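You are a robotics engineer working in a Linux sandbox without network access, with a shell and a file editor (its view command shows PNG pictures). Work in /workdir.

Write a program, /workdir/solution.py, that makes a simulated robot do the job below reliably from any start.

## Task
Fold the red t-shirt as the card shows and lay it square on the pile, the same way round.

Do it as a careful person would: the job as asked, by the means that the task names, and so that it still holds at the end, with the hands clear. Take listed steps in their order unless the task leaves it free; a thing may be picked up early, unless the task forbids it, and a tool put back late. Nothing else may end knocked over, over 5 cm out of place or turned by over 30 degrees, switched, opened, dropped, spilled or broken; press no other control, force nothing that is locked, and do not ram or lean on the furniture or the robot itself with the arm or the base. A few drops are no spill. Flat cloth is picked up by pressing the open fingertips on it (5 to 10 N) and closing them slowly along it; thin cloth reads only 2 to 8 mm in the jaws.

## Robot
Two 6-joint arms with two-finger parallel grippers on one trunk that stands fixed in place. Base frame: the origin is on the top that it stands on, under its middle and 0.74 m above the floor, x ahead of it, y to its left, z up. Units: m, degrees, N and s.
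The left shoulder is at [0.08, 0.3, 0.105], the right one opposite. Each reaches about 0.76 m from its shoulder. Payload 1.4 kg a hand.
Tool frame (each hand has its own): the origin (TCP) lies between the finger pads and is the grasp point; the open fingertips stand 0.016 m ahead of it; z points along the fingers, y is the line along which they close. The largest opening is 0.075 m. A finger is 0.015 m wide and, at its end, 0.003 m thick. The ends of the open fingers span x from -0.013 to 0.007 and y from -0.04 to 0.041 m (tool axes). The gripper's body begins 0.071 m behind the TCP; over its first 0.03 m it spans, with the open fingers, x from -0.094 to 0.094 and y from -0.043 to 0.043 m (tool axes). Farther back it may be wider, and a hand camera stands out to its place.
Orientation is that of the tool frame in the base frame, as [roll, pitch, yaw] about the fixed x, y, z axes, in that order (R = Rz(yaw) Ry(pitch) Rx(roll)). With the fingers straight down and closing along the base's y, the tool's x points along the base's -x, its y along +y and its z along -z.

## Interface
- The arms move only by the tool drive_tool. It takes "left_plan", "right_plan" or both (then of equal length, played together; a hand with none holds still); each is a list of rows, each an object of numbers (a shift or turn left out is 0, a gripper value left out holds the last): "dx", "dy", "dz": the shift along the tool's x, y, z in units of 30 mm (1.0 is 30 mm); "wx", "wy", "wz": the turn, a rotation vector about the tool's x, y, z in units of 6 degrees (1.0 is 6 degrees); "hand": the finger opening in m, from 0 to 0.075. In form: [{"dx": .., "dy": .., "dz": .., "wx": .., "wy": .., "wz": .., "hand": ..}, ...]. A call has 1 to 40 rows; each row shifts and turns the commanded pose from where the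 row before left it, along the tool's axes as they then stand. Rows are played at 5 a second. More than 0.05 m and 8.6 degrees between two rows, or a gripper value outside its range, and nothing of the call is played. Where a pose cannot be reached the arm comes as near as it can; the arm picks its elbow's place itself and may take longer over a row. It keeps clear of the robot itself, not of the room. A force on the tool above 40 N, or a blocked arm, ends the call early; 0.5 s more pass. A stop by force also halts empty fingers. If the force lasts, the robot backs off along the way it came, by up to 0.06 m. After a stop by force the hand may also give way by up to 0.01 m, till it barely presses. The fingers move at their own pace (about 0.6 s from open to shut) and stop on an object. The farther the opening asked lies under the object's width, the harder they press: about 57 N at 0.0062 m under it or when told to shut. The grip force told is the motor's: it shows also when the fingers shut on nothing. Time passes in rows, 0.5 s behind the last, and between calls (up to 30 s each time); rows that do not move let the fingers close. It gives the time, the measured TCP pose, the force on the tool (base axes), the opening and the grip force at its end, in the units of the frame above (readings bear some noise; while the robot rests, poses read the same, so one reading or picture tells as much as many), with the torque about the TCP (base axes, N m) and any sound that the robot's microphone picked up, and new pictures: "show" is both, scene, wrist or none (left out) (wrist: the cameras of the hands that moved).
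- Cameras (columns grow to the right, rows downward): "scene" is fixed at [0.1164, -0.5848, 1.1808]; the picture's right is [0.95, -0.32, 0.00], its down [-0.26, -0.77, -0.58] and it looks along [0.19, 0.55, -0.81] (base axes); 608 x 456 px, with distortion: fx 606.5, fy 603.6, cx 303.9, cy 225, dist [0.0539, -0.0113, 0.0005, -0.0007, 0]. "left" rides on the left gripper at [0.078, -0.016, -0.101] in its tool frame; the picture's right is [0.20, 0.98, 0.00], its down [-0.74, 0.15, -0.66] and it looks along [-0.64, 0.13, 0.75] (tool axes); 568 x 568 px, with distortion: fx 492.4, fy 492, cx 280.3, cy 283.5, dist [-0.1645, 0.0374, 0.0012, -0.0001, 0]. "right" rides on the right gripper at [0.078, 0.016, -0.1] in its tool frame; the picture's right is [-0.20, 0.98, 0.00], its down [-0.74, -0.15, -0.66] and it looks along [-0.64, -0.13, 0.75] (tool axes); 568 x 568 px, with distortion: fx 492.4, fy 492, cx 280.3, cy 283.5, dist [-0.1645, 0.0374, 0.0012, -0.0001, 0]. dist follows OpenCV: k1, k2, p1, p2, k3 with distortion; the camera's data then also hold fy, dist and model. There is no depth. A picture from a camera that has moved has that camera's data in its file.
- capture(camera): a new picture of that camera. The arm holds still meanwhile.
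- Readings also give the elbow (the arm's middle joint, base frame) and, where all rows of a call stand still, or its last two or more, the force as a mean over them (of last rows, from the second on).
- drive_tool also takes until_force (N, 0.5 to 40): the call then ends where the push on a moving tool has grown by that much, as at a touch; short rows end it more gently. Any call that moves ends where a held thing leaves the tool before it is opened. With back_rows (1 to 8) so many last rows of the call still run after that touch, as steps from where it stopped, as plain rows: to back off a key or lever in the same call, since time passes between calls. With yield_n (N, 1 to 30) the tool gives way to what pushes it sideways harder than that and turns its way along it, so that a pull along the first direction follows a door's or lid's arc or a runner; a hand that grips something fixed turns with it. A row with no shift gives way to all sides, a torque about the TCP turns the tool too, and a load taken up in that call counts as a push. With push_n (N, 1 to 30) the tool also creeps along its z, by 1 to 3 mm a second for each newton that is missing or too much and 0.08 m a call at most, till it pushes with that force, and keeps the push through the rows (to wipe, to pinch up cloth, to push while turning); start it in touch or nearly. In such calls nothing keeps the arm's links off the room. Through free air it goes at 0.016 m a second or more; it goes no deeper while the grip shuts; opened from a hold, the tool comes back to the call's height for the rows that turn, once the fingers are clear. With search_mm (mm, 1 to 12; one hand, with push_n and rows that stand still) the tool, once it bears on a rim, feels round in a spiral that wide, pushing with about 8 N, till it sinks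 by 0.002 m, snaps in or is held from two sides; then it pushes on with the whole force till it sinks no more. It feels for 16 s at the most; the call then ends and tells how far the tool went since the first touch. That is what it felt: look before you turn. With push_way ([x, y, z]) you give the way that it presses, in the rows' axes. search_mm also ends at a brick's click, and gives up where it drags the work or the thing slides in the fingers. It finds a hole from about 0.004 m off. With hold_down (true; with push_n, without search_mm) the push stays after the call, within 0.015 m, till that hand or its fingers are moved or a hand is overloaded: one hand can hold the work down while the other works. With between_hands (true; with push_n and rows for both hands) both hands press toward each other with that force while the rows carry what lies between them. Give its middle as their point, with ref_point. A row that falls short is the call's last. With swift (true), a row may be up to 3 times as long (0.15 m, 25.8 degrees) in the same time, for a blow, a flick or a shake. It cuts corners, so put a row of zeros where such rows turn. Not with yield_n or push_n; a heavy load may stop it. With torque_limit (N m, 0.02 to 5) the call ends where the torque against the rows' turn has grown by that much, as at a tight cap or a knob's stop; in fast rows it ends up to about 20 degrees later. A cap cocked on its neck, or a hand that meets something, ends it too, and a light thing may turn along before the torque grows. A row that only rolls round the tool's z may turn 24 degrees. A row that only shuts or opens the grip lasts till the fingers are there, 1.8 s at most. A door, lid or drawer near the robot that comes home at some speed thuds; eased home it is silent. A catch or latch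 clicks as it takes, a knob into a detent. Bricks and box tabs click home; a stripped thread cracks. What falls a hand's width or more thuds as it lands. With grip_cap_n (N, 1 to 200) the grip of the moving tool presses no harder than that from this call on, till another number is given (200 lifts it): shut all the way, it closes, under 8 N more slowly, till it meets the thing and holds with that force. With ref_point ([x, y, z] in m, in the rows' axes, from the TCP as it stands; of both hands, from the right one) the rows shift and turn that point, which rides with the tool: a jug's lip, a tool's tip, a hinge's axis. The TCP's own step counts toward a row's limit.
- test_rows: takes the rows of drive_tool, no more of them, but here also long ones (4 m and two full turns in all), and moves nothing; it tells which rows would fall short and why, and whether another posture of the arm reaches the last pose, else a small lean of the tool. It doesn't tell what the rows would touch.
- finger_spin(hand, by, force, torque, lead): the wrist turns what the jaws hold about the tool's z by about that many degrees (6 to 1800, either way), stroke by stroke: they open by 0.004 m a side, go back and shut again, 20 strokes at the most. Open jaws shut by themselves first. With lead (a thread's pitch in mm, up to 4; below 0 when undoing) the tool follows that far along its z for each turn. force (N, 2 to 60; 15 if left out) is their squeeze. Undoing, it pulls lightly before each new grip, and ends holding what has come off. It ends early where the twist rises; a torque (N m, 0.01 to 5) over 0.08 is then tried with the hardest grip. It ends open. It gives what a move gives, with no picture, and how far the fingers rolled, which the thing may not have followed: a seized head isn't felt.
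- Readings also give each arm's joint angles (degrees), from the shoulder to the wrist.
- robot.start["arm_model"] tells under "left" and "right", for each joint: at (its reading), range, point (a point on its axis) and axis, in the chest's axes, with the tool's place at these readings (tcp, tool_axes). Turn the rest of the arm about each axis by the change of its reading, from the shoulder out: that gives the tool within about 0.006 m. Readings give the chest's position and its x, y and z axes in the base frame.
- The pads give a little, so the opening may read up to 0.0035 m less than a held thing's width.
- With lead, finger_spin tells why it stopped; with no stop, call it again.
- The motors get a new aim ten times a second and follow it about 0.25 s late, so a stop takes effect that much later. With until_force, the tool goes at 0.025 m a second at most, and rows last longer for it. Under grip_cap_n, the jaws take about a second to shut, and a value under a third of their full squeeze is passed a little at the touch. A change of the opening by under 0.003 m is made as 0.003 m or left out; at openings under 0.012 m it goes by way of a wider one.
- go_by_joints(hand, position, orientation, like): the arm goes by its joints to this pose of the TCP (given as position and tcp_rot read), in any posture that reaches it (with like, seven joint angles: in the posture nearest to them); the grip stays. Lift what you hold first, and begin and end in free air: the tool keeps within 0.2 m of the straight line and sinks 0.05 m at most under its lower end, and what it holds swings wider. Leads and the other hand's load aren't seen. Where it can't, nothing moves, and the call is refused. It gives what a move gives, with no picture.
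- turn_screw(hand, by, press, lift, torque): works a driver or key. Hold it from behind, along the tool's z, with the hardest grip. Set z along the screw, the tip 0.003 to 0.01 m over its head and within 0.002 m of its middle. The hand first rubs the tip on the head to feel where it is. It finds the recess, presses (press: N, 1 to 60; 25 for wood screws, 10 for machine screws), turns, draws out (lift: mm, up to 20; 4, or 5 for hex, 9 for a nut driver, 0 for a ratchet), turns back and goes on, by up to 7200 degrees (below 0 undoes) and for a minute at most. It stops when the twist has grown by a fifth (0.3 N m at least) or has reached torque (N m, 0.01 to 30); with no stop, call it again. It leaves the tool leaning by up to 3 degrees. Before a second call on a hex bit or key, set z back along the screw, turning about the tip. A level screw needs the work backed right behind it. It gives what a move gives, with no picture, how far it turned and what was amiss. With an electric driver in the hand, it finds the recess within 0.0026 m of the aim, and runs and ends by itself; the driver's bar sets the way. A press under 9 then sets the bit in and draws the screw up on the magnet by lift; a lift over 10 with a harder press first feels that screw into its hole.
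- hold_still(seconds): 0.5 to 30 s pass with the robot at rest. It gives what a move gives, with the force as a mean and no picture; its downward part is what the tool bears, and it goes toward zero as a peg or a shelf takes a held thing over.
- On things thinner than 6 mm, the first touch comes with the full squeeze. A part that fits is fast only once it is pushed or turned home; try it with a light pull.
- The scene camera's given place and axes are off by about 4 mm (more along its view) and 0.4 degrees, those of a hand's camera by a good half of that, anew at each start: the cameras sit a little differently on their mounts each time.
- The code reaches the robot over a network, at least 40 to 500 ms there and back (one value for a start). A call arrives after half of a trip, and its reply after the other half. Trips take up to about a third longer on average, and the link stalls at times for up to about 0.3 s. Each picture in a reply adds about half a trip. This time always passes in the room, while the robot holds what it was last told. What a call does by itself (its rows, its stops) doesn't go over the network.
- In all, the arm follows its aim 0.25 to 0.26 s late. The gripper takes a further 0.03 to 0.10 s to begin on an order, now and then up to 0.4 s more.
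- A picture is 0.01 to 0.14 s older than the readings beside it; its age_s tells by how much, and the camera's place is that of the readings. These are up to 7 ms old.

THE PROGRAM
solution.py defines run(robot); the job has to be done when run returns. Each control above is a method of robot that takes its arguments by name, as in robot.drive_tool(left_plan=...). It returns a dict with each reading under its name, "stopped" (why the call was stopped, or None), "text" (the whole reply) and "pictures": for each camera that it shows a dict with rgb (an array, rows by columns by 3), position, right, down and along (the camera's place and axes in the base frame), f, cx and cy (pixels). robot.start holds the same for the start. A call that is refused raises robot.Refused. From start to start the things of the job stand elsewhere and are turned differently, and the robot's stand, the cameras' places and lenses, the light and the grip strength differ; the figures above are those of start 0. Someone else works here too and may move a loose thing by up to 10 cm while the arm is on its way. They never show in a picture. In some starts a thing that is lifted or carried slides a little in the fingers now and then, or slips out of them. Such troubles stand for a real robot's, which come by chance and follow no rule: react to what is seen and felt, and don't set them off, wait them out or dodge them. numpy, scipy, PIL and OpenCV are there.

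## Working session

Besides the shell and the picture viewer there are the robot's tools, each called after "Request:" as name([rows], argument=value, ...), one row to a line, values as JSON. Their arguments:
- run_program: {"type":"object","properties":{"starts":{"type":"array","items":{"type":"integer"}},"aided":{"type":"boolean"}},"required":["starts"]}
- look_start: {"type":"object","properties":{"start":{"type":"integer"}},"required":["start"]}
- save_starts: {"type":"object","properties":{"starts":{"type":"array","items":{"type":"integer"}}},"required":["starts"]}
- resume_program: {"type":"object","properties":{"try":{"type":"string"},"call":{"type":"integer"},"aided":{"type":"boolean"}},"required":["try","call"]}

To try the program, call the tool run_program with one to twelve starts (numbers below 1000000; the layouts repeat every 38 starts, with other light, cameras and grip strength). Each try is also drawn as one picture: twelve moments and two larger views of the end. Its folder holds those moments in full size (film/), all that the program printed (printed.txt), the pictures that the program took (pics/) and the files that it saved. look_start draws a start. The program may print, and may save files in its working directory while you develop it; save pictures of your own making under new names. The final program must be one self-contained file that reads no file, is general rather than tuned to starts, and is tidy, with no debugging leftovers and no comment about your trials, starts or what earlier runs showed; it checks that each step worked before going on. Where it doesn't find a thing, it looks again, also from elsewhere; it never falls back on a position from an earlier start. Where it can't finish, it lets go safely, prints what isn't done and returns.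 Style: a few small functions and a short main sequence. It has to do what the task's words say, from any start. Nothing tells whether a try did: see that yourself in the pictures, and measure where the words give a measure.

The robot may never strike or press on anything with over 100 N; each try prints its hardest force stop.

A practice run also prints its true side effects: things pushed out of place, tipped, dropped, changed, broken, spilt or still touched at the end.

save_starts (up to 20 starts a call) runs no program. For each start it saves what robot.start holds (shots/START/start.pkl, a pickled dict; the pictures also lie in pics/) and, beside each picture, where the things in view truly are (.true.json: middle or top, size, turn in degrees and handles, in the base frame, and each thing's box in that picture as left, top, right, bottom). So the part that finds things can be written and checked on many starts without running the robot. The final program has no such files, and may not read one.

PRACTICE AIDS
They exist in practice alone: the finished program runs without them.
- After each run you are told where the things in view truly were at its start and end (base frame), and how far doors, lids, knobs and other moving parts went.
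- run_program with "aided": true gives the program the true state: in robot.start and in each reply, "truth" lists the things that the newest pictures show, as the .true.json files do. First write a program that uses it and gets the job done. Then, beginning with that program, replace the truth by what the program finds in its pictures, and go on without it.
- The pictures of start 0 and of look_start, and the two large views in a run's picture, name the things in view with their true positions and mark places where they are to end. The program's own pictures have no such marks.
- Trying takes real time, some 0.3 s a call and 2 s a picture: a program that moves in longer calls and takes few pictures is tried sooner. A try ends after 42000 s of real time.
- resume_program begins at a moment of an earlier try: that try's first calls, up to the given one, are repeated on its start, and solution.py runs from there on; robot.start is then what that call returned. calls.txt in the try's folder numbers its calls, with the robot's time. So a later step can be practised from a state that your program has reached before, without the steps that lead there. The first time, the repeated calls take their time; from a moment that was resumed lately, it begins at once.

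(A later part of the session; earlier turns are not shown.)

Request:
run_program(starts=[34,11,18,3,49,41], aided=true)

```text
start 34: the program ran to its end; ended at 84 s after 41 calls; force stops 0; side effects: none; picture: runs/009_start34/film.png
truly, at the start (base frame, m): red t-shirt middle [0.214, -0.082, 0.028], its own corners (two of the hem, then the upper outer ends) [[0.158, -0.047, 0.002], [0.161, -0.139, 0.002], [0.182, -0.174, 0.001], [0.195, 0.009, 0.001]], the middle of its top edge [0.304, -0.131, 0.002], 21% lying open; folding card middle [0.529, -0.455, 0.133], turned -98.0 degrees; wash basket middle [0.545, 0.42, 0.043], turned -88.0 degrees; folded blue t-shirt middle [0.165, -0.505, 0.031], turned -55.0 degrees; folded yellow t-shirt middle [0.176, -0.508, 0.01], turned -58.0 degrees
truly, at the end (base frame, m): red t-shirt middle [0.276, -0.015, 0.013], its own corners (two of the hem, then the upper outer ends) [[0.416, 0.107, 0.002], [0.375, -0.157, 0.005], [0.222, -0.222, 0.007], [0.212, 0.203, 0.001]], the middle of its top edge [0.314, -0.014, 0.009], 46% lying open; folded blue t-shirt middle [0.165, -0.505, 0.031], turned -55.0 degrees; folded yellow t-shirt middle [0.176, -0.508, 0.01], turned -58.0 degrees; folding card middle [0.529, -0.455, 0.133], turned -98.0 degrees; wash basket middle [0.545, 0.42, 0.043], turned -88.0 degrees
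1 park    t=1.6 real=1 rows=5S l[241, 300, 200] e[0, 3, 2] F[0, -2, 2] o0.075 r[241, -300, 200] e[-2, -1, 2] F[0, 1, 3] o0.075
fit 3147 0.56
26 down    t=52.3 real=12 rows=11S l[181, 20, 0] e[-1, -2, 5] F[1, 1, 15] o0.0449 r[190, -179, 0] e[-1, 1, 6] F[2, 0, 17] o0.0449
27 close   t=58.3 real=60 rows=3 l[181, 20, 50] e[-3, -4, 1] F[0, 0, -3] o0.0032 r[190, -179, 50] e[-5, 2, 2] F[0, -1, -2] o0.0039
28 lift    t=60.0 real=16 rows=5S l[300, 140, 200] e[0, 1, -2] F[-2, 1, -2] o0.0032 r[300, -100, 200] e[-4, 0, -2] F[-4, -2, -4] o0.0039
29 taut    t=62.3 real=18 rows=7S l[380, 195, 480] e[3, -3, -5] F[0, -1, -4] o0.0032 r[380, -155, 480] e[-5, -2, 5] F[1, 1, 4] o0.0038
   w 0.35 lag 0.001
30 taut    t=63.5 real=9 rows=1 l[380, 213, 480] e[-1, -4, -3] F[2, -1, 3] o0.0032 r[380, -173, 480] e[-4, 1, 0] F[-2, 0, -6] o0.0038
   w 0.385 lag 0.005
31 taut    t=64.3 real=7 rows=1 l[380, 230, 480] e[-2, -4, -1] F[0, -2, -5] o0.0032 r[380, -190, 480] e[-1, 5, -3] F[-2, 1, -5] o0.0039
   w 0.42 lag 0.009
32 taut    t=65.1 real=7 rows=1 l[380, 248, 480] e[-3, -11, -1] F[-1, -2, -7] o0.0032 r[380, -208, 480] e[-5, 9, -6] F[-1, 3, -4] o0.0039
   w 0.455 lag 0.019
   truth [383, 133, 227] [365, -157, 252] [379, -193, 465] [393, 235, 465] [406, 2, 393] 0.16 0.523
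33 lay     t=68.8 real=28 rows=15S l[220, 203, 12] e[2, -2, 0] F[1, -1, 2] o0.0032 r[220, -223, 12] e[-1, 2, 2] F[1, 1, 1] o0.0038
34 drop    t=70.7 real=12 rows=4 l[220, 203, 120] e[-1, -1, 0] F[0, 2, -2] o0.0497 r[220, -223, 120] e[-4, 1, 3] F[0, -2, -2] o0.0504
   truth [416, 107, 2] [375, -157, 5] [222, -222, 7] [212, 203, 1] [314, -14, 9] 0.46 0.049

start 11: the program ran to its end; ended at 96 s after 45 calls; force stops 0; side effects: none; picture: runs/009_start11/film.png
truly, at the start (base frame, m): red t-shirt middle [0.224, -0.164, 0.028], its own corners (two of the hem, then the upper outer ends) [[0.159, -0.154, 0.002], [0.198, -0.237, 0.002], [0.232, -0.26, 0.001], [0.17, -0.088, 0.001]], the middle of its top edge [0.325, -0.172, 0.002], 20% lying open; wash basket middle [0.545, 0.37, 0.043], turned -88.0 degrees; folding card middle [0.471, -0.475, 0.133], turned -93.0 degrees; folded blue t-shirt middle [0.189, -0.544, 0.031], turned -115.0 degrees; folded yellow t-shirt middle [0.193, -0.55, 0.01], turned -118.0 degrees
truly, at the end (base frame, m): red t-shirt middle [0.253, -0.055, 0.025], its own corners (two of the hem, then the upper outer ends) [[0.228, -0.113, 0.002], [0.245, -0.147, 0.025], [0.217, -0.225, 0.002], [0.236, 0.196, 0.006]], the middle of its top edge [0.296, -0.035, 0.003], 27% lying open; folded blue t-shirt middle [0.189, -0.544, 0.031], turned -115.0 degrees; folding card middle [0.471, -0.475, 0.133], turned -93.0 degrees; folded yellow t-shirt middle [0.193, -0.55, 0.01], turned -118.0 degrees; wash basket middle [0.545, 0.37, 0.043], turned -88.0 degrees
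1 park    t=1.8 real=1 rows=5S l[241, 300, 200] e[-2, 1, -1] F[2, 0, 3] o0.0749 r[241, -300, 200] e[3, 1, -3] F[0, 1, -2] o0.0749
fit 2961 0.81
26 down    t=52.6 real=9 rows=11S r[243, -261, 0] e[-2, 1, 3] F[-1, -1, 12] o0.0451
27 close   t=55.0 real=19 rows=3 r[243, -261, 50] e[-1, 0, 2] F[0, -1, -1] o0.0035
28 hang    t=58.8 real=38 rows=15S r[300, 160, 580] e[0, 5, -9] F[2, 2, 2] o0.0032
   truth [244, 108, 432] [290, 171, 563] [273, 160, 585] [309, 225, 239] [281, 93, 419] 0.12 0.632
29 line    t=62.2 real=29 rows=13S r[300, -220, 150] e[-3, 0, -3] F[2, 0, 2] o0.0032
30 view    t=64.3 real=14 rows=7S l[188, 67, 324] e[4, 1, -2] F[0, 0, -4] o0.0749
   truth [281, -211, 2] [327, -207, 100] [294, -219, 151] [302, 0, 1] [342, -212, 2] 0.22 0.203
31         t=66.4 real=14 rows=7S l[241, 288, 194] e[-2, 0, 1] F[2, -2, 3] o0.0749
32 down    t=69.5 real=20 rows=12S l[302, 1, 0] e[-4, 1, 1] F[-2, 0, 11] o0.05
33 close   t=71.4 real=14 rows=3 l[301, 1, 50] e[-1, -2, 1] F[1, -1, -2] o0.0018
34 lift    t=73.6 real=20 rows=7S l[300, 210, 250] e[-1, -4, 0] F[0, 0, -2] o0.0018 r[300, -170, 250] e[-2, 1, 0] F[0, -1, -4] o0.0032
35 taut    t=75.2 real=26 rows=5S l[380, 235, 450] e[3, -8, -3] F[-2, -2, -2] o0.0018 r[380, -195, 450] e[3, 7, -4] F[-3, 1, -5] o0.0032
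   w 0.43 lag 0.015
36 taut    t=76.2 real=10 rows=1 l[380, 253, 450] e[3, -14, -1] F[1, -4, 3] o0.0018 r[380, -213, 450] e[3, 13, -4] F[2, 4, 4] o0.0032
   w 0.465 lag 0.027
   truth [357, -65, 331] [380, -128, 483] [371, -198, 463] [384, 239, 462] [405, -1, 388] 0.18 0.535
37 lay     t=80.0 real=76 rows=15S l[220, 204, 12] e[-1, -1, 1] F[2, 1, 1] o0.0018 r[220, -224, 12] e[2, 2, 3] F[3, 0, 1] o0.0032
38 drop    t=81.9 real=43 rows=4 l[220, 204, 120] e[0, -2, 0] F[-1, 1, -2] o0.05 r[220, -224, 120] e[-1, 0, 1] F[1, 0, -1] o0.05
   truth [228, -113, 2] [245, -147, 25] [217, -225, 2] [236, 196, 6] [296, -35, 3] 0.27 0.063

start 18: the program ran to its end; ended at 88 s after 42 calls; force stops 0; side effects: none; picture: runs/009_start18/film.png
truly, at the start (base frame, m): red t-shirt middle [0.259, 0.064, 0.028], its own corners (two of the hem, then the upper outer ends) [[0.298, 0.012, 0.002], [0.328, 0.099, 0.002], [0.319, 0.139, 0.001], [0.245, -0.028, 0.001]], the middle of its top edge [0.191, 0.141, 0.002], 20% lying open; folded blue t-shirt middle [0.54, 0.375, 0.031], turned 49.0 degrees; folded yellow t-shirt middle [0.534, 0.389, 0.01], turned 46.0 degrees; folding card middle [0.31, 0.651, 0.133], turned 46.0 degrees
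truly, at the end (base frame, m): red t-shirt middle [0.249, 0.085, 0.01], its own corners (two of the hem, then the upper outer ends) [[0.445, -0.053, 0.002], [0.401, 0.258, 0.008], [0.183, 0.306, 0.015], [0.21, -0.123, 0.022]], the middle of its top edge [0.204, 0.097, 0.002], 64% lying open; folded blue t-shirt middle [0.54, 0.375, 0.031], turned 49.0 degrees; folding card middle [0.31, 0.651, 0.133], turned 46.0 degrees; folded yellow t-shirt middle [0.534, 0.389, 0.01], turned 46.0 degrees
1 park    t=1.9 real=1 rows=5 l[241, 300, 200] e[-1, 0, 2] F[0, 0, 1] o0.075 r[241, -300, 200] e[0, -3, 0] F[0, 2, 0] o0.075
fit 4733 0.44
26 down    t=56.3 real=13 rows=11S l[312, 146, 0] e[-3, 0, 0] F[-2, 2, 10] o0.0449 r[255, -43, 0] e[-2, -1, -2] F[1, 0, 7] o0.045
27 close   t=62.5 real=62 rows=3 l[312, 146, 50] e[0, -4, -1] F[-2, 1, -3] o0.0032 r[255, -43, 50] e[1, 0, 0] F[2, 2, -2] o0.0031
28 lift    t=64.1 real=14 rows=4S l[300, 220, 200] e[1, 1, -1] F[0, -1, -2] o0.0032 r[300, -20, 200] e[-2, -1, -1] F[-2, -2, -3] o0.003
29 taut    t=65.9 real=14 rows=6S l[380, 275, 480] e[5, -2, -4] F[-2, -1, -7] o0.0032 r[380, -75, 480] e[-1, -3, -2] F[-1, 0, 0] o0.003
   w 0.35 lag -0.001
30 taut    t=66.8 real=7 rows=1 l[380, 293, 480] e[6, -2, -2] F[-2, 0, -5] o0.0032 r[380, -92, 480] e[-1, 1, -2] F[-2, 0, -6] o0.003
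   w 0.385 lag 0.003
31 taut    t=67.7 real=7 rows=1 l[380, 310, 480] e[6, -4, -7] F[2, -2, 5] o0.0032 r[380, -110, 480] e[-2, 3, -4] F[-1, 2, -2] o0.003
   w 0.42 lag 0.007
32 taut    t=68.6 real=7 rows=1 l[380, 328, 480] e[6, -7, -3] F[1, -2, 2] o0.0032 r[380, -127, 480] e[-6, 6, 2] F[-2, 3, -5] o0.003
   w 0.455 lag 0.014
33 taut    t=69.5 real=9 rows=1 l[380, 345, 480] e[5, -16, 0] F[1, -5, -1] o0.0032 r[380, -145, 480] e[-5, 18, -9] F[2, 5, 4] o0.0031
   w 0.49 lag 0.033
   truth [368, -50, 214] [382, 253, 215] [379, 325, 493] [365, -117, 494] [343, 109, 395] 0.15 0.511
34 lay     t=73.0 real=28 rows=14S l[220, 293, 12] e[6, -5, 10] F[3, -1, 2] o0.0032 r[220, -153, 12] e[3, 7, 1] F[0, 1, 2] o0.003 left hand out of reach, approached as far as the arm can: row 14 (row 14: the arm would meet the robot's body; short by 0.012 m and 0.0 degrees)
35 drop    t=75.0 real=15 rows=4 l[226, 288, 120] e[-3, 0, 0] F[0, 0, -2] o0.05 r[222, -146, 120] e[-5, -5, -5] F[-1, -2, -3] o0.0505
   truth [445, -53, 2] [401, 258, 8] [183, 306, 15] [210, -123, 22] [204, 97, 2] 0.64 0.042

start 3: the program ran to its end; ended at 118 s after 45 calls; force stops 0; side effects: none; picture: runs/009_start3/film.png
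truly, at the start (base frame, m): red t-shirt middle [0.344, 0.15, 0.028], its own corners (two of the hem, then the upper outer ends) [[0.389, 0.102, 0.002], [0.409, 0.192, 0.002], [0.397, 0.231, 0.001], [0.34, 0.057, 0.001]], the middle of its top edge [0.269, 0.219, 0.002], 21% lying open; folded blue t-shirt middle [0.57, 0.436, 0.031], turned 29.0 degrees; folded yellow t-shirt middle [0.573, 0.448, 0.01], turned 26.0 degrees; folding card middle [0.28, 0.578, 0.133], turned 37.0 degrees
truly, at the end (base frame, m): red t-shirt middle [0.232, 0.048, 0.013], its own corners (two of the hem, then the upper outer ends) [[0.223, -0.152, 0.002], [0.353, 0.055, 0.002], [0.169, 0.299, 0.016], [0.271, -0.15, 0.001]], the middle of its top edge [0.309, 0.094, 0.009], 37% lying open; folding card middle [0.28, 0.578, 0.133], turned 37.0 degrees; folded blue t-shirt middle [0.57, 0.436, 0.031], turned 29.0 degrees; folded yellow t-shirt middle [0.573, 0.448, 0.01], turned 26.0 degrees
1 park    t=1.8 real=1 rows=5 l[241, 300, 200] e[-2, -1, 3] F[0, 0, 2] o0.075 r[241, -300, 200] e[-1, -2, 3] F[0, 1, 2] o0.075
fit 4904 0.54
26 down    t=64.4 real=11 rows=9S l[389, 238, 0] e[-1, -1, 1] F[2, 0, 10] o0.045
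27 close   t=67.2 real=21 rows=3 l[389, 238, 50] e[1, -3, 1] F[1, 0, -2] o0.0033
28 hang    t=71.1 real=32 rows=14S l[240, -80, 580] e[2, -5, -10] F[0, 3, -6] o0.0033
   truth [234, -69, 72] [124, -104, 251] [228, -88, 573] [254, -179, 108] [184, -101, 330] 0.14 0.589
29 line    t=74.8 real=28 rows=13S l[300, 270, 150] e[0, -2, -2] F[1, -2, 2] o0.0033
30 view    t=77.4 real=17 rows=7S r[179, -72, 336] e[1, -1, -4] F[0, -1, -2] o0.075
   truth [178, -76, 2] [261, 134, 1] [302, 264, 149] [252, -80, 7] [276, 167, 2] 0.3 0.178
31         t=79.9 real=16 rows=7S r[243, -296, 204] e[-3, -1, 0] F[2, 2, 3] o0.075
32 down    t=83.0 real=22 rows=11S r[178, -76, 0] e[-2, -3, 0] F[1, -2, 10] o0.0498
33 close   t=90.1 real=74 rows=3 r[178, -76, 50] e[-1, 2, 0] F[0, -1, -1] o0.0027
34 lift    t=92.3 real=56 rows=5S l[300, 290, 250] e[-2, 1, 0] F[0, 0, -3] o0.0033 r[300, -90, 250] e[-1, 3, -4] F[-4, -1, -4] o0.0024
35 taut    t=94.4 real=60 rows=5S l[380, 315, 450] e[5, -6, -2] F[1, -2, 4] o0.0033 r[380, -115, 450] e[-1, 7, -9] F[-1, 2, -1] o0.0024
   w 0.43 lag 0.014
36 taut    t=96.1 real=45 rows=1 l[380, 333, 450] e[5, -11, 2] F[-1, -5, -4] o0.0033 r[380, -132, 450] e[-1, 15, -9] F[1, 5, 3] o0.0024
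   w 0.465 lag 0.025
   truth [375, -119, 448] [366, 55, 266] [380, 317, 459] [402, -145, 440] [417, 91, 380] 0.22 0.492
37 lay     t=100.0 real=86 rows=14S l[220, 285, 12] e[3, -1, 8] F[2, -1, 2] o0.0033 r[220, -145, 12] e[-1, 1, -2] F[1, -2, 2] o0.0024 left hand out of reach, approached as far as the arm can: row 14 (row 14: the arm would meet the robot's body; short by 0.006 m and 0.0 degrees)
38 drop    t=102.3 real=37 rows=4 l[223, 284, 120] e[-2, -1, -3] F[0, 1, -2] o0.0501 r[218, -143, 120] e[-1, -1, -3] F[0, 0, -1] o0.0498
   truth [223, -152, 2] [353, 55, 2] [169, 299, 16] [271, -150, 1] [309, 94, 9] 0.37 0.037

start 49: the program ran to its end; ended at 96 s after 44 calls; force stops 0; side effects: none; picture: runs/009_start49/film.png
truly, at the start (base frame, m): red t-shirt middle [0.224, -0.164, 0.028], its own corners (two of the hem, then the upper outer ends) [[0.159, -0.154, 0.002], [0.198, -0.237, 0.002], [0.232, -0.26, 0.001], [0.17, -0.088, 0.001]], the middle of its top edge [0.325, -0.172, 0.002], 20% lying open; wash basket middle [0.545, 0.37, 0.043], turned -88.0 degrees; folding card middle [0.471, -0.475, 0.133], turned -93.0 degrees; folded blue t-shirt middle [0.189, -0.544, 0.031], turned -115.0 degrees; folded yellow t-shirt middle [0.193, -0.55, 0.01], turned -118.0 degrees
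truly, at the end (base frame, m): red t-shirt middle [0.242, -0.074, 0.01], its own corners (two of the hem, then the upper outer ends) [[0.22, 0.181, 0.012], [0.336, 0.067, 0.002], [0.335, -0.22, 0.001], [0.355, -0.081, 0.001]], the middle of its top edge [0.2, -0.202, 0.027], 48% lying open; folded blue t-shirt middle [0.189, -0.544, 0.031], turned -115.0 degrees; folding card middle [0.471, -0.475, 0.133], turned -93.0 degrees; folded yellow t-shirt middle [0.193, -0.55, 0.01], turned -118.0 degrees; wash basket middle [0.545, 0.37, 0.043], turned -88.0 degrees
1 park    t=1.8 real=1 rows=5S l[241, 300, 200] e[-2, 1, 0] F[1, -2, -1] o0.075 r[241, -300, 200] e[2, 2, -2] F[0, 0, 1] o0.075
fit 3082 0.58
26 down    t=51.7 real=8 rows=9S r[334, -174, 0] e[-2, 0, 0] F[1, 0, 11] o0.045
27 close   t=57.8 real=50 rows=3 r[334, -174, 50] e[-1, 0, 0] F[-2, -2, -3] o0.006
28 hang    t=61.1 real=30 rows=13S r[300, 160, 580] e[4, 4, -11] F[-3, -4, -7] o0.0042
   truth [316, 202, 125] [339, 175, 164] [297, 217, 399] [301, 249, 335] [285, 161, 564] 0.1 0.591
29 line    t=64.5 real=30 rows=13S r[300, -220, 150] e[-1, 1, -2] F[1, 2, 2] o0.0042
30 view    t=66.7 real=18 rows=7S l[192, 77, 325] e[4, 0, -2] F[-2, 0, -3] o0.075
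   truth [228, 75, 8] [260, 11, 2] [301, -238, 1] [293, -89, 6] [286, -219, 160] 0.24 0.174
31         t=68.8 real=17 rows=7S l[244, 297, 194] e[-2, 0, 1] F[0, -3, 0] o0.075
32 down    t=71.6 real=27 rows=11S l[228, 76, 0] e[-3, -1, 3] F[1, -1, 14] o0.0498
33 close   t=73.5 real=29 rows=3 l[227, 76, 50] e[-1, -3, 1] F[0, 0, -2] o0.0024
34 lift    t=75.4 real=19 rows=6S l[300, 210, 250] e[-3, -1, 2] F[-2, -1, -4] o0.0024 r[300, -170, 250] e[-2, 2, 2] F[0, -1, -1] o0.0042
35 taut    t=77.1 real=34 rows=5S l[380, 235, 450] e[2, -9, -4] F[-2, -3, -5] o0.0024 r[380, -195, 450] e[4, 8, -1] F[-2, 3, -6] o0.0042
   w 0.43 lag 0.017
   truth [355, 229, 461] [346, 115, 228] [439, -155, 279] [417, -18, 282] [363, -186, 455] 0.22 0.483
36 lay     t=80.8 real=99 rows=15S l[220, 192, 12] e[0, -2, 2] F[0, 0, 2] o0.0024 r[220, -211, 12] e[3, 3, 3] F[2, 0, 1] o0.0042
37 drop    t=82.7 real=35 rows=4 l[220, 192, 120] e[-1, -1, 1] F[0, 0, -2] o0.0498 r[220, -211, 120] e[-2, 1, 1] F[1, -1, -2] o0.0504
   truth [220, 181, 12] [336, 67, 2] [335, -220, 1] [355, -81, 1] [200, -202, 27] 0.48 0.042

start 41: the program ran to its end; ended at 96 s after 44 calls; force stops 0; side effects: none; picture: runs/009_start41/film.png
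truly, at the start (base frame, m): red t-shirt middle [0.344, 0.15, 0.028], its own corners (two of the hem, then the upper outer ends) [[0.389, 0.102, 0.002], [0.409, 0.192, 0.002], [0.397, 0.231, 0.001], [0.34, 0.057, 0.001]], the middle of its top edge [0.269, 0.219, 0.002], 21% lying open; folded blue t-shirt middle [0.57, 0.436, 0.031], turned 29.0 degrees; folded yellow t-shirt middle [0.573, 0.448, 0.01], turned 26.0 degrees; folding card middle [0.28, 0.578, 0.133], turned 37.0 degrees
truly, at the end (base frame, m): red t-shirt middle [0.277, 0.132, 0.015], its own corners (two of the hem, then the upper outer ends) [[0.18, -0.101, 0.003], [0.381, 0.008, 0.002], [0.333, 0.318, 0.001], [0.309, 0.129, 0.001]], the middle of its top edge [0.227, 0.239, 0.002], 40% lying open; folding card middle [0.28, 0.578, 0.133], turned 37.0 degrees; folded blue t-shirt middle [0.57, 0.436, 0.031], turned 29.0 degrees; folded yellow t-shirt middle [0.573, 0.448, 0.01], turned 26.0 degrees
1 park    t=1.6 real=1 rows=5 l[241, 300, 200] e[-3, 1, 1] F[1, -1, 2] o0.075 r[241, -300, 200] e[-1, -4, 1] F[0, 2, 0] o0.075
fit 5192 0.52
26 down    t=51.5 real=10 rows=9S l[264, 225, 0] e[-2, -1, 3] F[2, 0, 13] o0.0449
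27 close   t=58.0 real=66 rows=3 l[264, 226, 50] e[1, 1, -1] F[0, 0, -2] o0.0041
28 hang    t=61.2 real=36 rows=13S l[240, -80, 580] e[2, -2, -11] F[0, 3, -3] o0.0034
   truth [228, -154, 306] [281, -106, 344] [258, -61, 472] [199, -147, 420] [227, -85, 579] 0.13 0.632
29 line    t=64.4 real=30 rows=13S l[300, 270, 150] e[-2, 0, -3] F[-1, 0, 0] o0.0032
30 view    t=66.4 real=17 rows=7S r[180, -70, 336] e[2, 0, -2] F[-1, 0, -3] o0.075
   truth [292, 65, 2] [347, 153, 2] [347, 300, 10] [291, 138, 12] [311, 263, 145] 0.2 0.189
31         t=68.4 real=24 rows=7S r[244, -294, 203] e[-1, -1, 2] F[0, 1, 2] o0.075
32 down    t=71.6 real=36 rows=13S r[292, 65, 0] e[-3, 0, -2] F[1, 4, 10] o0.05
33 close   t=74.0 real=48 rows=3 r[292, 65, 50] e[-1, -1, -4] F[-2, -3, -2] o0.0022
34 lift    t=75.9 real=49 rows=6S l[300, 290, 250] e[-5, -7, 0] F[0, -3, -2] o0.0034 r[300, -90, 250] e[2, 13, 5] F[0, 3, 0] o0.002
35 taut    t=77.4 real=50 rows=5S l[380, 315, 450] e[2, -25, -6] F[1, -6, 4] o0.0034 r[380, -115, 450] e[-1, 33, 1] F[1, 8, 5] o0.0021
   w 0.43 lag 0.058
   truth [361, -76, 442] [404, 49, 314] [425, 321, 351] [377, 150, 298] [385, 282, 456] 0.2 0.516
36 lay     t=80.9 real=79 rows=14S l[220, 251, 12] e[0, -2, 3] F[4, -2, 2] o0.0032 r[220, -111, 12] e[2, 2, -3] F[2, 2, 1] o0.0021
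37 drop    t=82.5 real=24 rows=4 l[220, 251, 120] e[-3, 0, -1] F[-1, 0, -1] o0.0496 r[220, -111, 120] e[0, 0, -1] F[0, 0, -3] o0.0503
   truth [180, -101, 3] [381, 8, 2] [333, 318, 1] [309, 129, 1] [227, 239, 2] 0.4 0.06
```

```bash
cd /workdir; ls runs | tail -20; ls runs/009_start18; cat dev/lib.py
```

```text
005_start3
005_start35
005_start7
006_start18
006_start3
007_start34
008_start0
008_start12
008_start15
008_start26
008_start28
008_start34
008_start4
008_start7
009_start11
009_start18
009_start3
009_start34
009_start41
009_start49
calls.txt
film
film.png
log.pkl
pics
printed.txt
solution.py
from k3 import *
import os,pickle
DEAD=np.array([0.4,0.9,0.6,0.6,0.55,0.45]); PLAY=np.array([0.14,0.03,0.03,0.05,0.07,0.11]); STIFF=np.array([80,80,80,30,10,10.])
KNOWN={h+'_'+k for h in HANDS for k in ('position','tcp_rot','contact_force','mean force','ft_torque','opening','grasp_force','joint angles','elbow')}|{'time_s','chest position','chest axes'}
def mirror(h,q): g=SIDE[h]; return np.array(q,float)*[g,1,1,1,g,g]
VIEWS=[[-12,-25,95,78,-45,-110],[-5,-5,85,72,-45,-110],[-19,3,85,66,-27,-80],[0,-15,83,78,-59,-100]]
PARK={h:np.array([0,-35,110,75,0,0.]) for h in HANDS}
def thing(r,n='red t-shirt'): return next((t for t in r['truth'] if t['name']==n),None)
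def start_no(): return int(os.getcwd().split('start')[-1].split('_')[0])
def angle(R,S): return np.degrees(Rot.from_matrix(np.swapaxes(R,-1,-2)@S).magnitude())
def bearing(v): return np.degrees(np.arctan2(v[1],v[0]))
def levers(h,q,back=0.):
    p,R,(s,e,f,w,n,t)=chain(h,q);z=R[...,2];c=p-back*z
    return np.stack([dot(np.cross(c-o,-UP),a) for o,a in ((s,UP),(s,t),(e,t),(f,t),(w,-n),(w,z))],-1)
def sag(h,q):
    p,R,(s,e,f,w,n,t)=chain(h,q);c=w+0.06*R[...,2];d=np.zeros(q.shape)
    L=lambda o,a:dot(np.cross(c-o,-UP),a)
    d[...,1]=1.8*L(s,t)*np.sin(np.radians(q[...,0]))**2;d[...,3]=3.6*L(f,t);d[...,4]=-10.8*L(w,n)
    return d
PRIOR=np.array([.5,.15,.15,3,2,3]+[.25]*3+[.0015]*3+[.008,.008,1e-5])
def posed(h,q,x): p,R=fk(h,q+x[:6]+sag(h,q)); return p+x[12:],R
def rays(c,uv):
    K=np.array([[c['f'],0,c['cx']],[0,c['fy'],c['cy']],[0,0,1]])
    x=cv2.undistortPointsIter(uv.reshape(-1,1,2).astype(np.float64),K,np.array(c['dist']),None,None,(3,20,1e-9)).reshape(-1,2)
    return np.c_[x,np.ones(len(x))]
def fingers(rgb):
    lab=cv2.connectedComponents((cv2.blur(rgb,(5,5)).max(2)<70).astype(np.uint8))[1]
    return cv2.dilate(np.isin(lab,[k for k in set(lab[-1]) if k]).astype(np.uint8),np.ones((15,15)))
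def feats(c):
    g=cv2.createCLAHE(3,(6,6)).apply(cv2.GaussianBlur(c['rgb'][...,0],(0,0),0.8))
    k,d=cv2.SIFT_create(1500,contrastThreshold=0.012).detectAndCompute(g,255*(1-fingers(c['rgb'])))
    return rays(c,np.array([a.pt for a in k])),np.sqrt(d/d.sum(1,keepdims=True))
def matches(V):
    F=[feats(v) for v in V];M=[]
    for i in range(len(V)):
        for j in range(i):
            S=F[i][1]@F[j][1].T;k=S.argmax(1);two=np.partition(S,-2,1)[:,-2:];ok=((1-two[:,1])<0.6*(1-two[:,0]))&(S.argmax(0)[k]==np.arange(len(k)))
            a,b=F[i][0][ok],F[j][0][k[ok]];mv=np.linalg.norm(a-b,axis=1)>0.01;a,b=a[mv],b[mv]
            if len(a)<12: continue
            k=cv2.findEssentialMat(a[:,:2],b[:,:2],np.eye(3),cv2.RANSAC,0.999,0.002)[1].ravel()>0
            if k.sum()>=12 and k.mean()>0.5: M+=[(i,j,a[s],b[s]) for s in np.random.default_rng(0).permutation(np.nonzero(k)[0])[:50]]
    return [np.array(x) for x in zip(*M)]
def place(v,x):
    p,R=posed(v['hand'],v['q'],x); return p+R@(v['mount']+x[9:12]),R@v['axes']@turn(x[6:9],1)
def fit(V):
    I,J,a,b=matches(V)
    def res(y):
        x=dict(zip(HANDS,y.reshape(2,-1)*PRIOR));P,A=map(np.array,zip(*[place(v,x[v['hand']]) for v in V]))
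        t=unit(P[J]-P[I]);u=np.einsum('nij,nj->ni',A[I],a);w=np.einsum('nij,nj->ni',A[J],b);na,nb=np.cross(t,u),np.cross(t,w)
        return dot(na,w)/np.sqrt(dot(na,na)+dot(nb,nb)+1e-4)*490
    y=np.zeros(2*len(PRIOR));E=np.eye(len(y))
    for it in range(10):
        r=res(y);w=0.4/np.sqrt(1+(r/max(0.5,8/2**it))**2);D=np.array([(res(y+1e-3*e)-r)*w/1e-3 for e in E])
        y-=np.linalg.solve(D@D.T+E,D@(r*w)+y)
    print('fit',len(r),np.median(np.abs(r)).round(2))
    return dict(zip(HANDS,y.reshape(2,-1)*PRIOR))
class Arms:
    def __init__(s,robot):
        s.r=robot; s.last=robot.start; s.q={}; s.sent={}; s.way={}; s.goal={}; s.log=[]; s.quiet=False; s.x={h:np.zeros(15) for h in HANDS}; s.push={h:0 for h in HANDS}
        for h in HANDS: s.sync(h)
    def state(s): return {k:pickle.loads(pickle.dumps(getattr(s,k))) for k in ('q','sent','way','goal','x','push')}
    def meas(s,h): return qread(h,s.last)-PLAY*s.way[h]
    def tip(s,h): return posed(h,s.meas(h),s.x[h])[0]
    def aim(s,h): return posed(h,s.q[h],s.x[h])
    def sync(s,h):
        s.q[h]=qread(h,s.last); s.sent[h]=fk(h,s.q[h]); s.way[h]=np.zeros(6); s.goal[h]=s.aim(h); s.push[h]=0
    def solve(s,h,p,R):
        q,m=reach(h,p-s.x[h][12:],R,s.x[h][:6]); return q-s.x[h][:6]-sag(h,q),m
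    def view(s,h):
        c=s.last['pictures'][h]; p,R=fk(h,qread(h,s.last))
        return s.placed({**c,'hand':h,'q':s.meas(h),'mount':R.T@(c['position']-p),'axes':R.T@np.array([c['right'],c['down'],c['along']]).T})
    def placed(s,v):
        p,A=place(v,s.x[v['hand']]); return {**v,'position':p,'right':A[:,0],'down':A[:,1],'along':A[:,2]}
    def note(s,tag,used,t,N=''):
        r=dict(s.last); r['pictures']={h:s.view(h) if h in HANDS else c for h,c in r['pictures'].items()}; s.log.append((tag,r,s.state()))
        notes=[l for l in s.last['text'].split('\n') if l.split(':')[0].strip() not in KNOWN and 'joints allow' not in l and 'stops so far' not in l and l]
        if not s.quiet or notes:
            print('%d %-7s t=%.1f real=%.0f %s'%(len(s.log),tag,s.last['time_s'],time.time()-t,N),*['%s%s e%s F%s o%s'%(h[0],np.round(s.aim(h)[0]*1000).astype(int).tolist(),np.round((s.tip(h)-s.aim(h)[0])*1000).astype(int).tolist(),np.round(s.last[h+'_contact_force']).astype(int).tolist(),s.last[h+'_opening']) for h in sorted(used)],*[n[:200] for n in notes],flush=True)
    def save(s): pickle.dump(s.log,open('log.pkl','wb'))
    def path(s,h,goal):
        q0=s.q[h]
        if not isinstance(goal,tuple):
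            s.goal[h]=posed(h,goal,s.x[h]); return lambda f:q0+(goal-q0)*f
        p0,R0=s.aim(h); p=np.array([a if b is None else b for a,b in zip(p0,goal[0])]); R=s.goal[h][1] if goal[1] is None else goal[1]
        s.goal[h]=(p,R); q,m=s.solve(h,p,R)
        if m<1: print('UNREACHABLE',h,p.round(3),m)
        w=Rot.from_matrix(posed(h,q,s.x[h])[1]@R0.T).as_rotvec(degrees=True)
        return lambda f:s.solve(h,p0+(p-p0)*f,turn(w,f)@R0)[0]
    def go(s,*steps,tag='',show='none',**kw):
        rows={h:[] for h in HANDS}; used=set(); swift=False
        for st in steps:
            path={h:s.path(h,st[h]) for h in HANDS if h in st}; size=0
            used|={h for h in HANDS if h in st or h[0]+'o' in st}
            for h in path:
                p,R=fk(h,np.array([path[h](f) for f in np.linspace(0,1,7)]))
                size=max(size,30*np.linalg.norm(np.diff(p,axis=0),axis=1).max()/st.get('v',0.25),30*angle(R[:-1],R[1:]).max()/st.get('w',80))
            n=st.get('n') or max(1,int(np.ceil(size-1e-6)))
            for i in range(n):
                for h in HANDS:
                    if h in path:
                        q=path[h]((i+1)/n); s.way[h]=np.clip(s.way[h]+(q-s.q[h])/0.7,-1,1); s.q[h]=q; s.push[h]+=(st.get('press',0)-s.push[h])/(n-i)
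                    aim=s.q[h]+DEAD*s.way[h]+np.degrees(s.push[h]*levers(h,s.q[h])/STIFF)
                    (p,R),(p2,S)=s.sent[h],fk(h,aim); s.sent[h]=(p2,S)
                    d=R.T@(p2-S@TIP-p+R@TIP); w=Rot.from_matrix(R.T@S).as_rotvec(degrees=True)
                    swift|=bool(np.linalg.norm(d)>0.0495 or np.linalg.norm(w)>8.5)
                    row=dict(zip(('dx','dy','dz','wx','wy','wz'),map(float,np.r_[d/0.03,w/6])))
                    if h[0]+'o' in st and i==0: row['hand']=float(st[h[0]+'o'])
                    rows[h].append(row)
        N=len(rows['left']); t=time.time()
        if swift: kw['swift']=True
        for k in range(0,N,40):
            s.last=s.r.drive_tool(**{h+'_plan':rows[h][k:k+40] for h in used},show=show if k+40>=N else 'none',**kw)
            short=s.last['stopped'] or 'out of reach' in s.last['text']
            if short: break
        s.note(tag,used,t,'rows=%d%s'%(N,'S'*swift))
        if short:
            for h in used: s.sync(h)
        return s.last
def calibrate(A,c):
    V=[];A.quiet=True
    for h in HANDS:
        g=SIDE[h];Q=[mirror(h,q) for q in VIEWS]
        for da,z,d,tl in ((-70,.2,.07,0),(-35,.15,.08,-10),(0,.2,.10,0),(35,.15,.08,-10),(70,.2,.07,0),(30,.2,.15,20),(-30,.2,.15,20)):
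            p=c*[1,1,0]-d*heading(np.radians(az(h,c)+g*da))+UP*z
            p[0]=max(p[0],0.19); p[1]=g*np.clip(g*p[1],-0.15,0.27)
            Q.append(reach(h,p,tool(az(h,p)+np.clip(bearing(c-p)-az(h,p),-80,80),tl))[0])
        for q in Q: A.go({h:q},tag='cal',show='wrist');V.append(A.view(h))
        A.go({h:PARK[h]},tag='park')
    A.x=fit(V);A.quiet=False
    return [A.placed(v) for v in V]
HAND=np.array([(0,y,-.016,.015) for y in(-.025,.025)]+[(-.007,y,-.056,.025) for y in(-.025,.025)]+[(x,y,-.101,.02) for x in(-.075,-.027,.023,.081) for y in(-.025,.025)]+[(.085,0,-.121,.03),(-.041,0,-.141,.035),(-.041,0,-.181,.035)])
RADII=np.r_[HAND[:,3],.04,.035,[.04]*5,.05,[.04]*4,.045]
def balls(h,q):
    p,R,(s,e,f,w,n,t)=chain(h,q)
    arm=[w-0.065*n,w-0.05*n+(f-w)*2/3]+[f+(e-f)*a for a in(0,.2,.4,.6,.8,1)]+[s+(e-s)*a for a in(.75,.5,.25,0)]+[BASE[h]-0.06*UP+0*s]
    return np.concatenate([p[...,None,:]+HAND[:,:3]@np.swapaxes(R,-1,-2),np.stack(arm,-2)],-2)
def gap(a,b): return (np.linalg.norm(a[...,:,None,:]-b[...,None,:,:],axis=-1)-RADII[:,None]-RADII).min((-1,-2))
def selfgap(b):
    pole=(np.hypot(b[...,0],b[...,1])-RADII-np.where(b[...,2]-RADII<0.06,0.05,0.02)).min(-1)
    own=(np.linalg.norm(b[...,:15,None,:]-b[...,None,-5:,:],axis=-1)-RADII[:15,None]-RADII[-5:]).min((-1,-2))
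    return np.minimum(pole,own)
def grips(h,p,want,slack=45):
    d,t=np.meshgrid(np.arange(-slack,slack+1,7.5),np.arange(-42,43,6.));d=np.r_[d.ravel(),d.ravel()];t=np.r_[t.ravel(),t.ravel()]
    yaw=want+d+180*(np.arange(len(d))>=len(d)/2);R=tool(yaw,t);q,m=ik(h,p,R);q2,m2=ik(h,p+0.04*UP,R)
    cost=(d/25)**2+(t/25)**2+(q[:,5]/100)**2;B=balls(h,q)
    k=np.argsort(cost);k=k[((m>9)&(m2>5)&(selfgap(B)>0.005))[k]]
    return R[k],B[k],cost[k]
def grip_pair(P,want,slack=45):
    (Ra,Ba,ca),(Rb,Bb,cb)=[[x[:60] for x in grips(h,P[h],want[h],slack)] for h in HANDS]
    c=ca[:,None]+cb+np.maximum(0.02-gap(Ba[:,None],Bb[None]),0)*400
    i,j=np.unravel_index(c.argmin(),c.shape);return dict(left=Ra[i],right=Rb[j])
def resume(robot,run):
    A=Arms(robot);L=pickle.load(open(f'/workdir/runs/{run}/log.pkl','rb'))
    e=min(L,key=lambda l:abs(l[1]['time_s']-robot.start['time_s']));print('resumed at',e[0],e[1]['time_s'],robot.start['time_s'])
    for k,v in e[2].items(): setattr(A,k,v)
    return A
```

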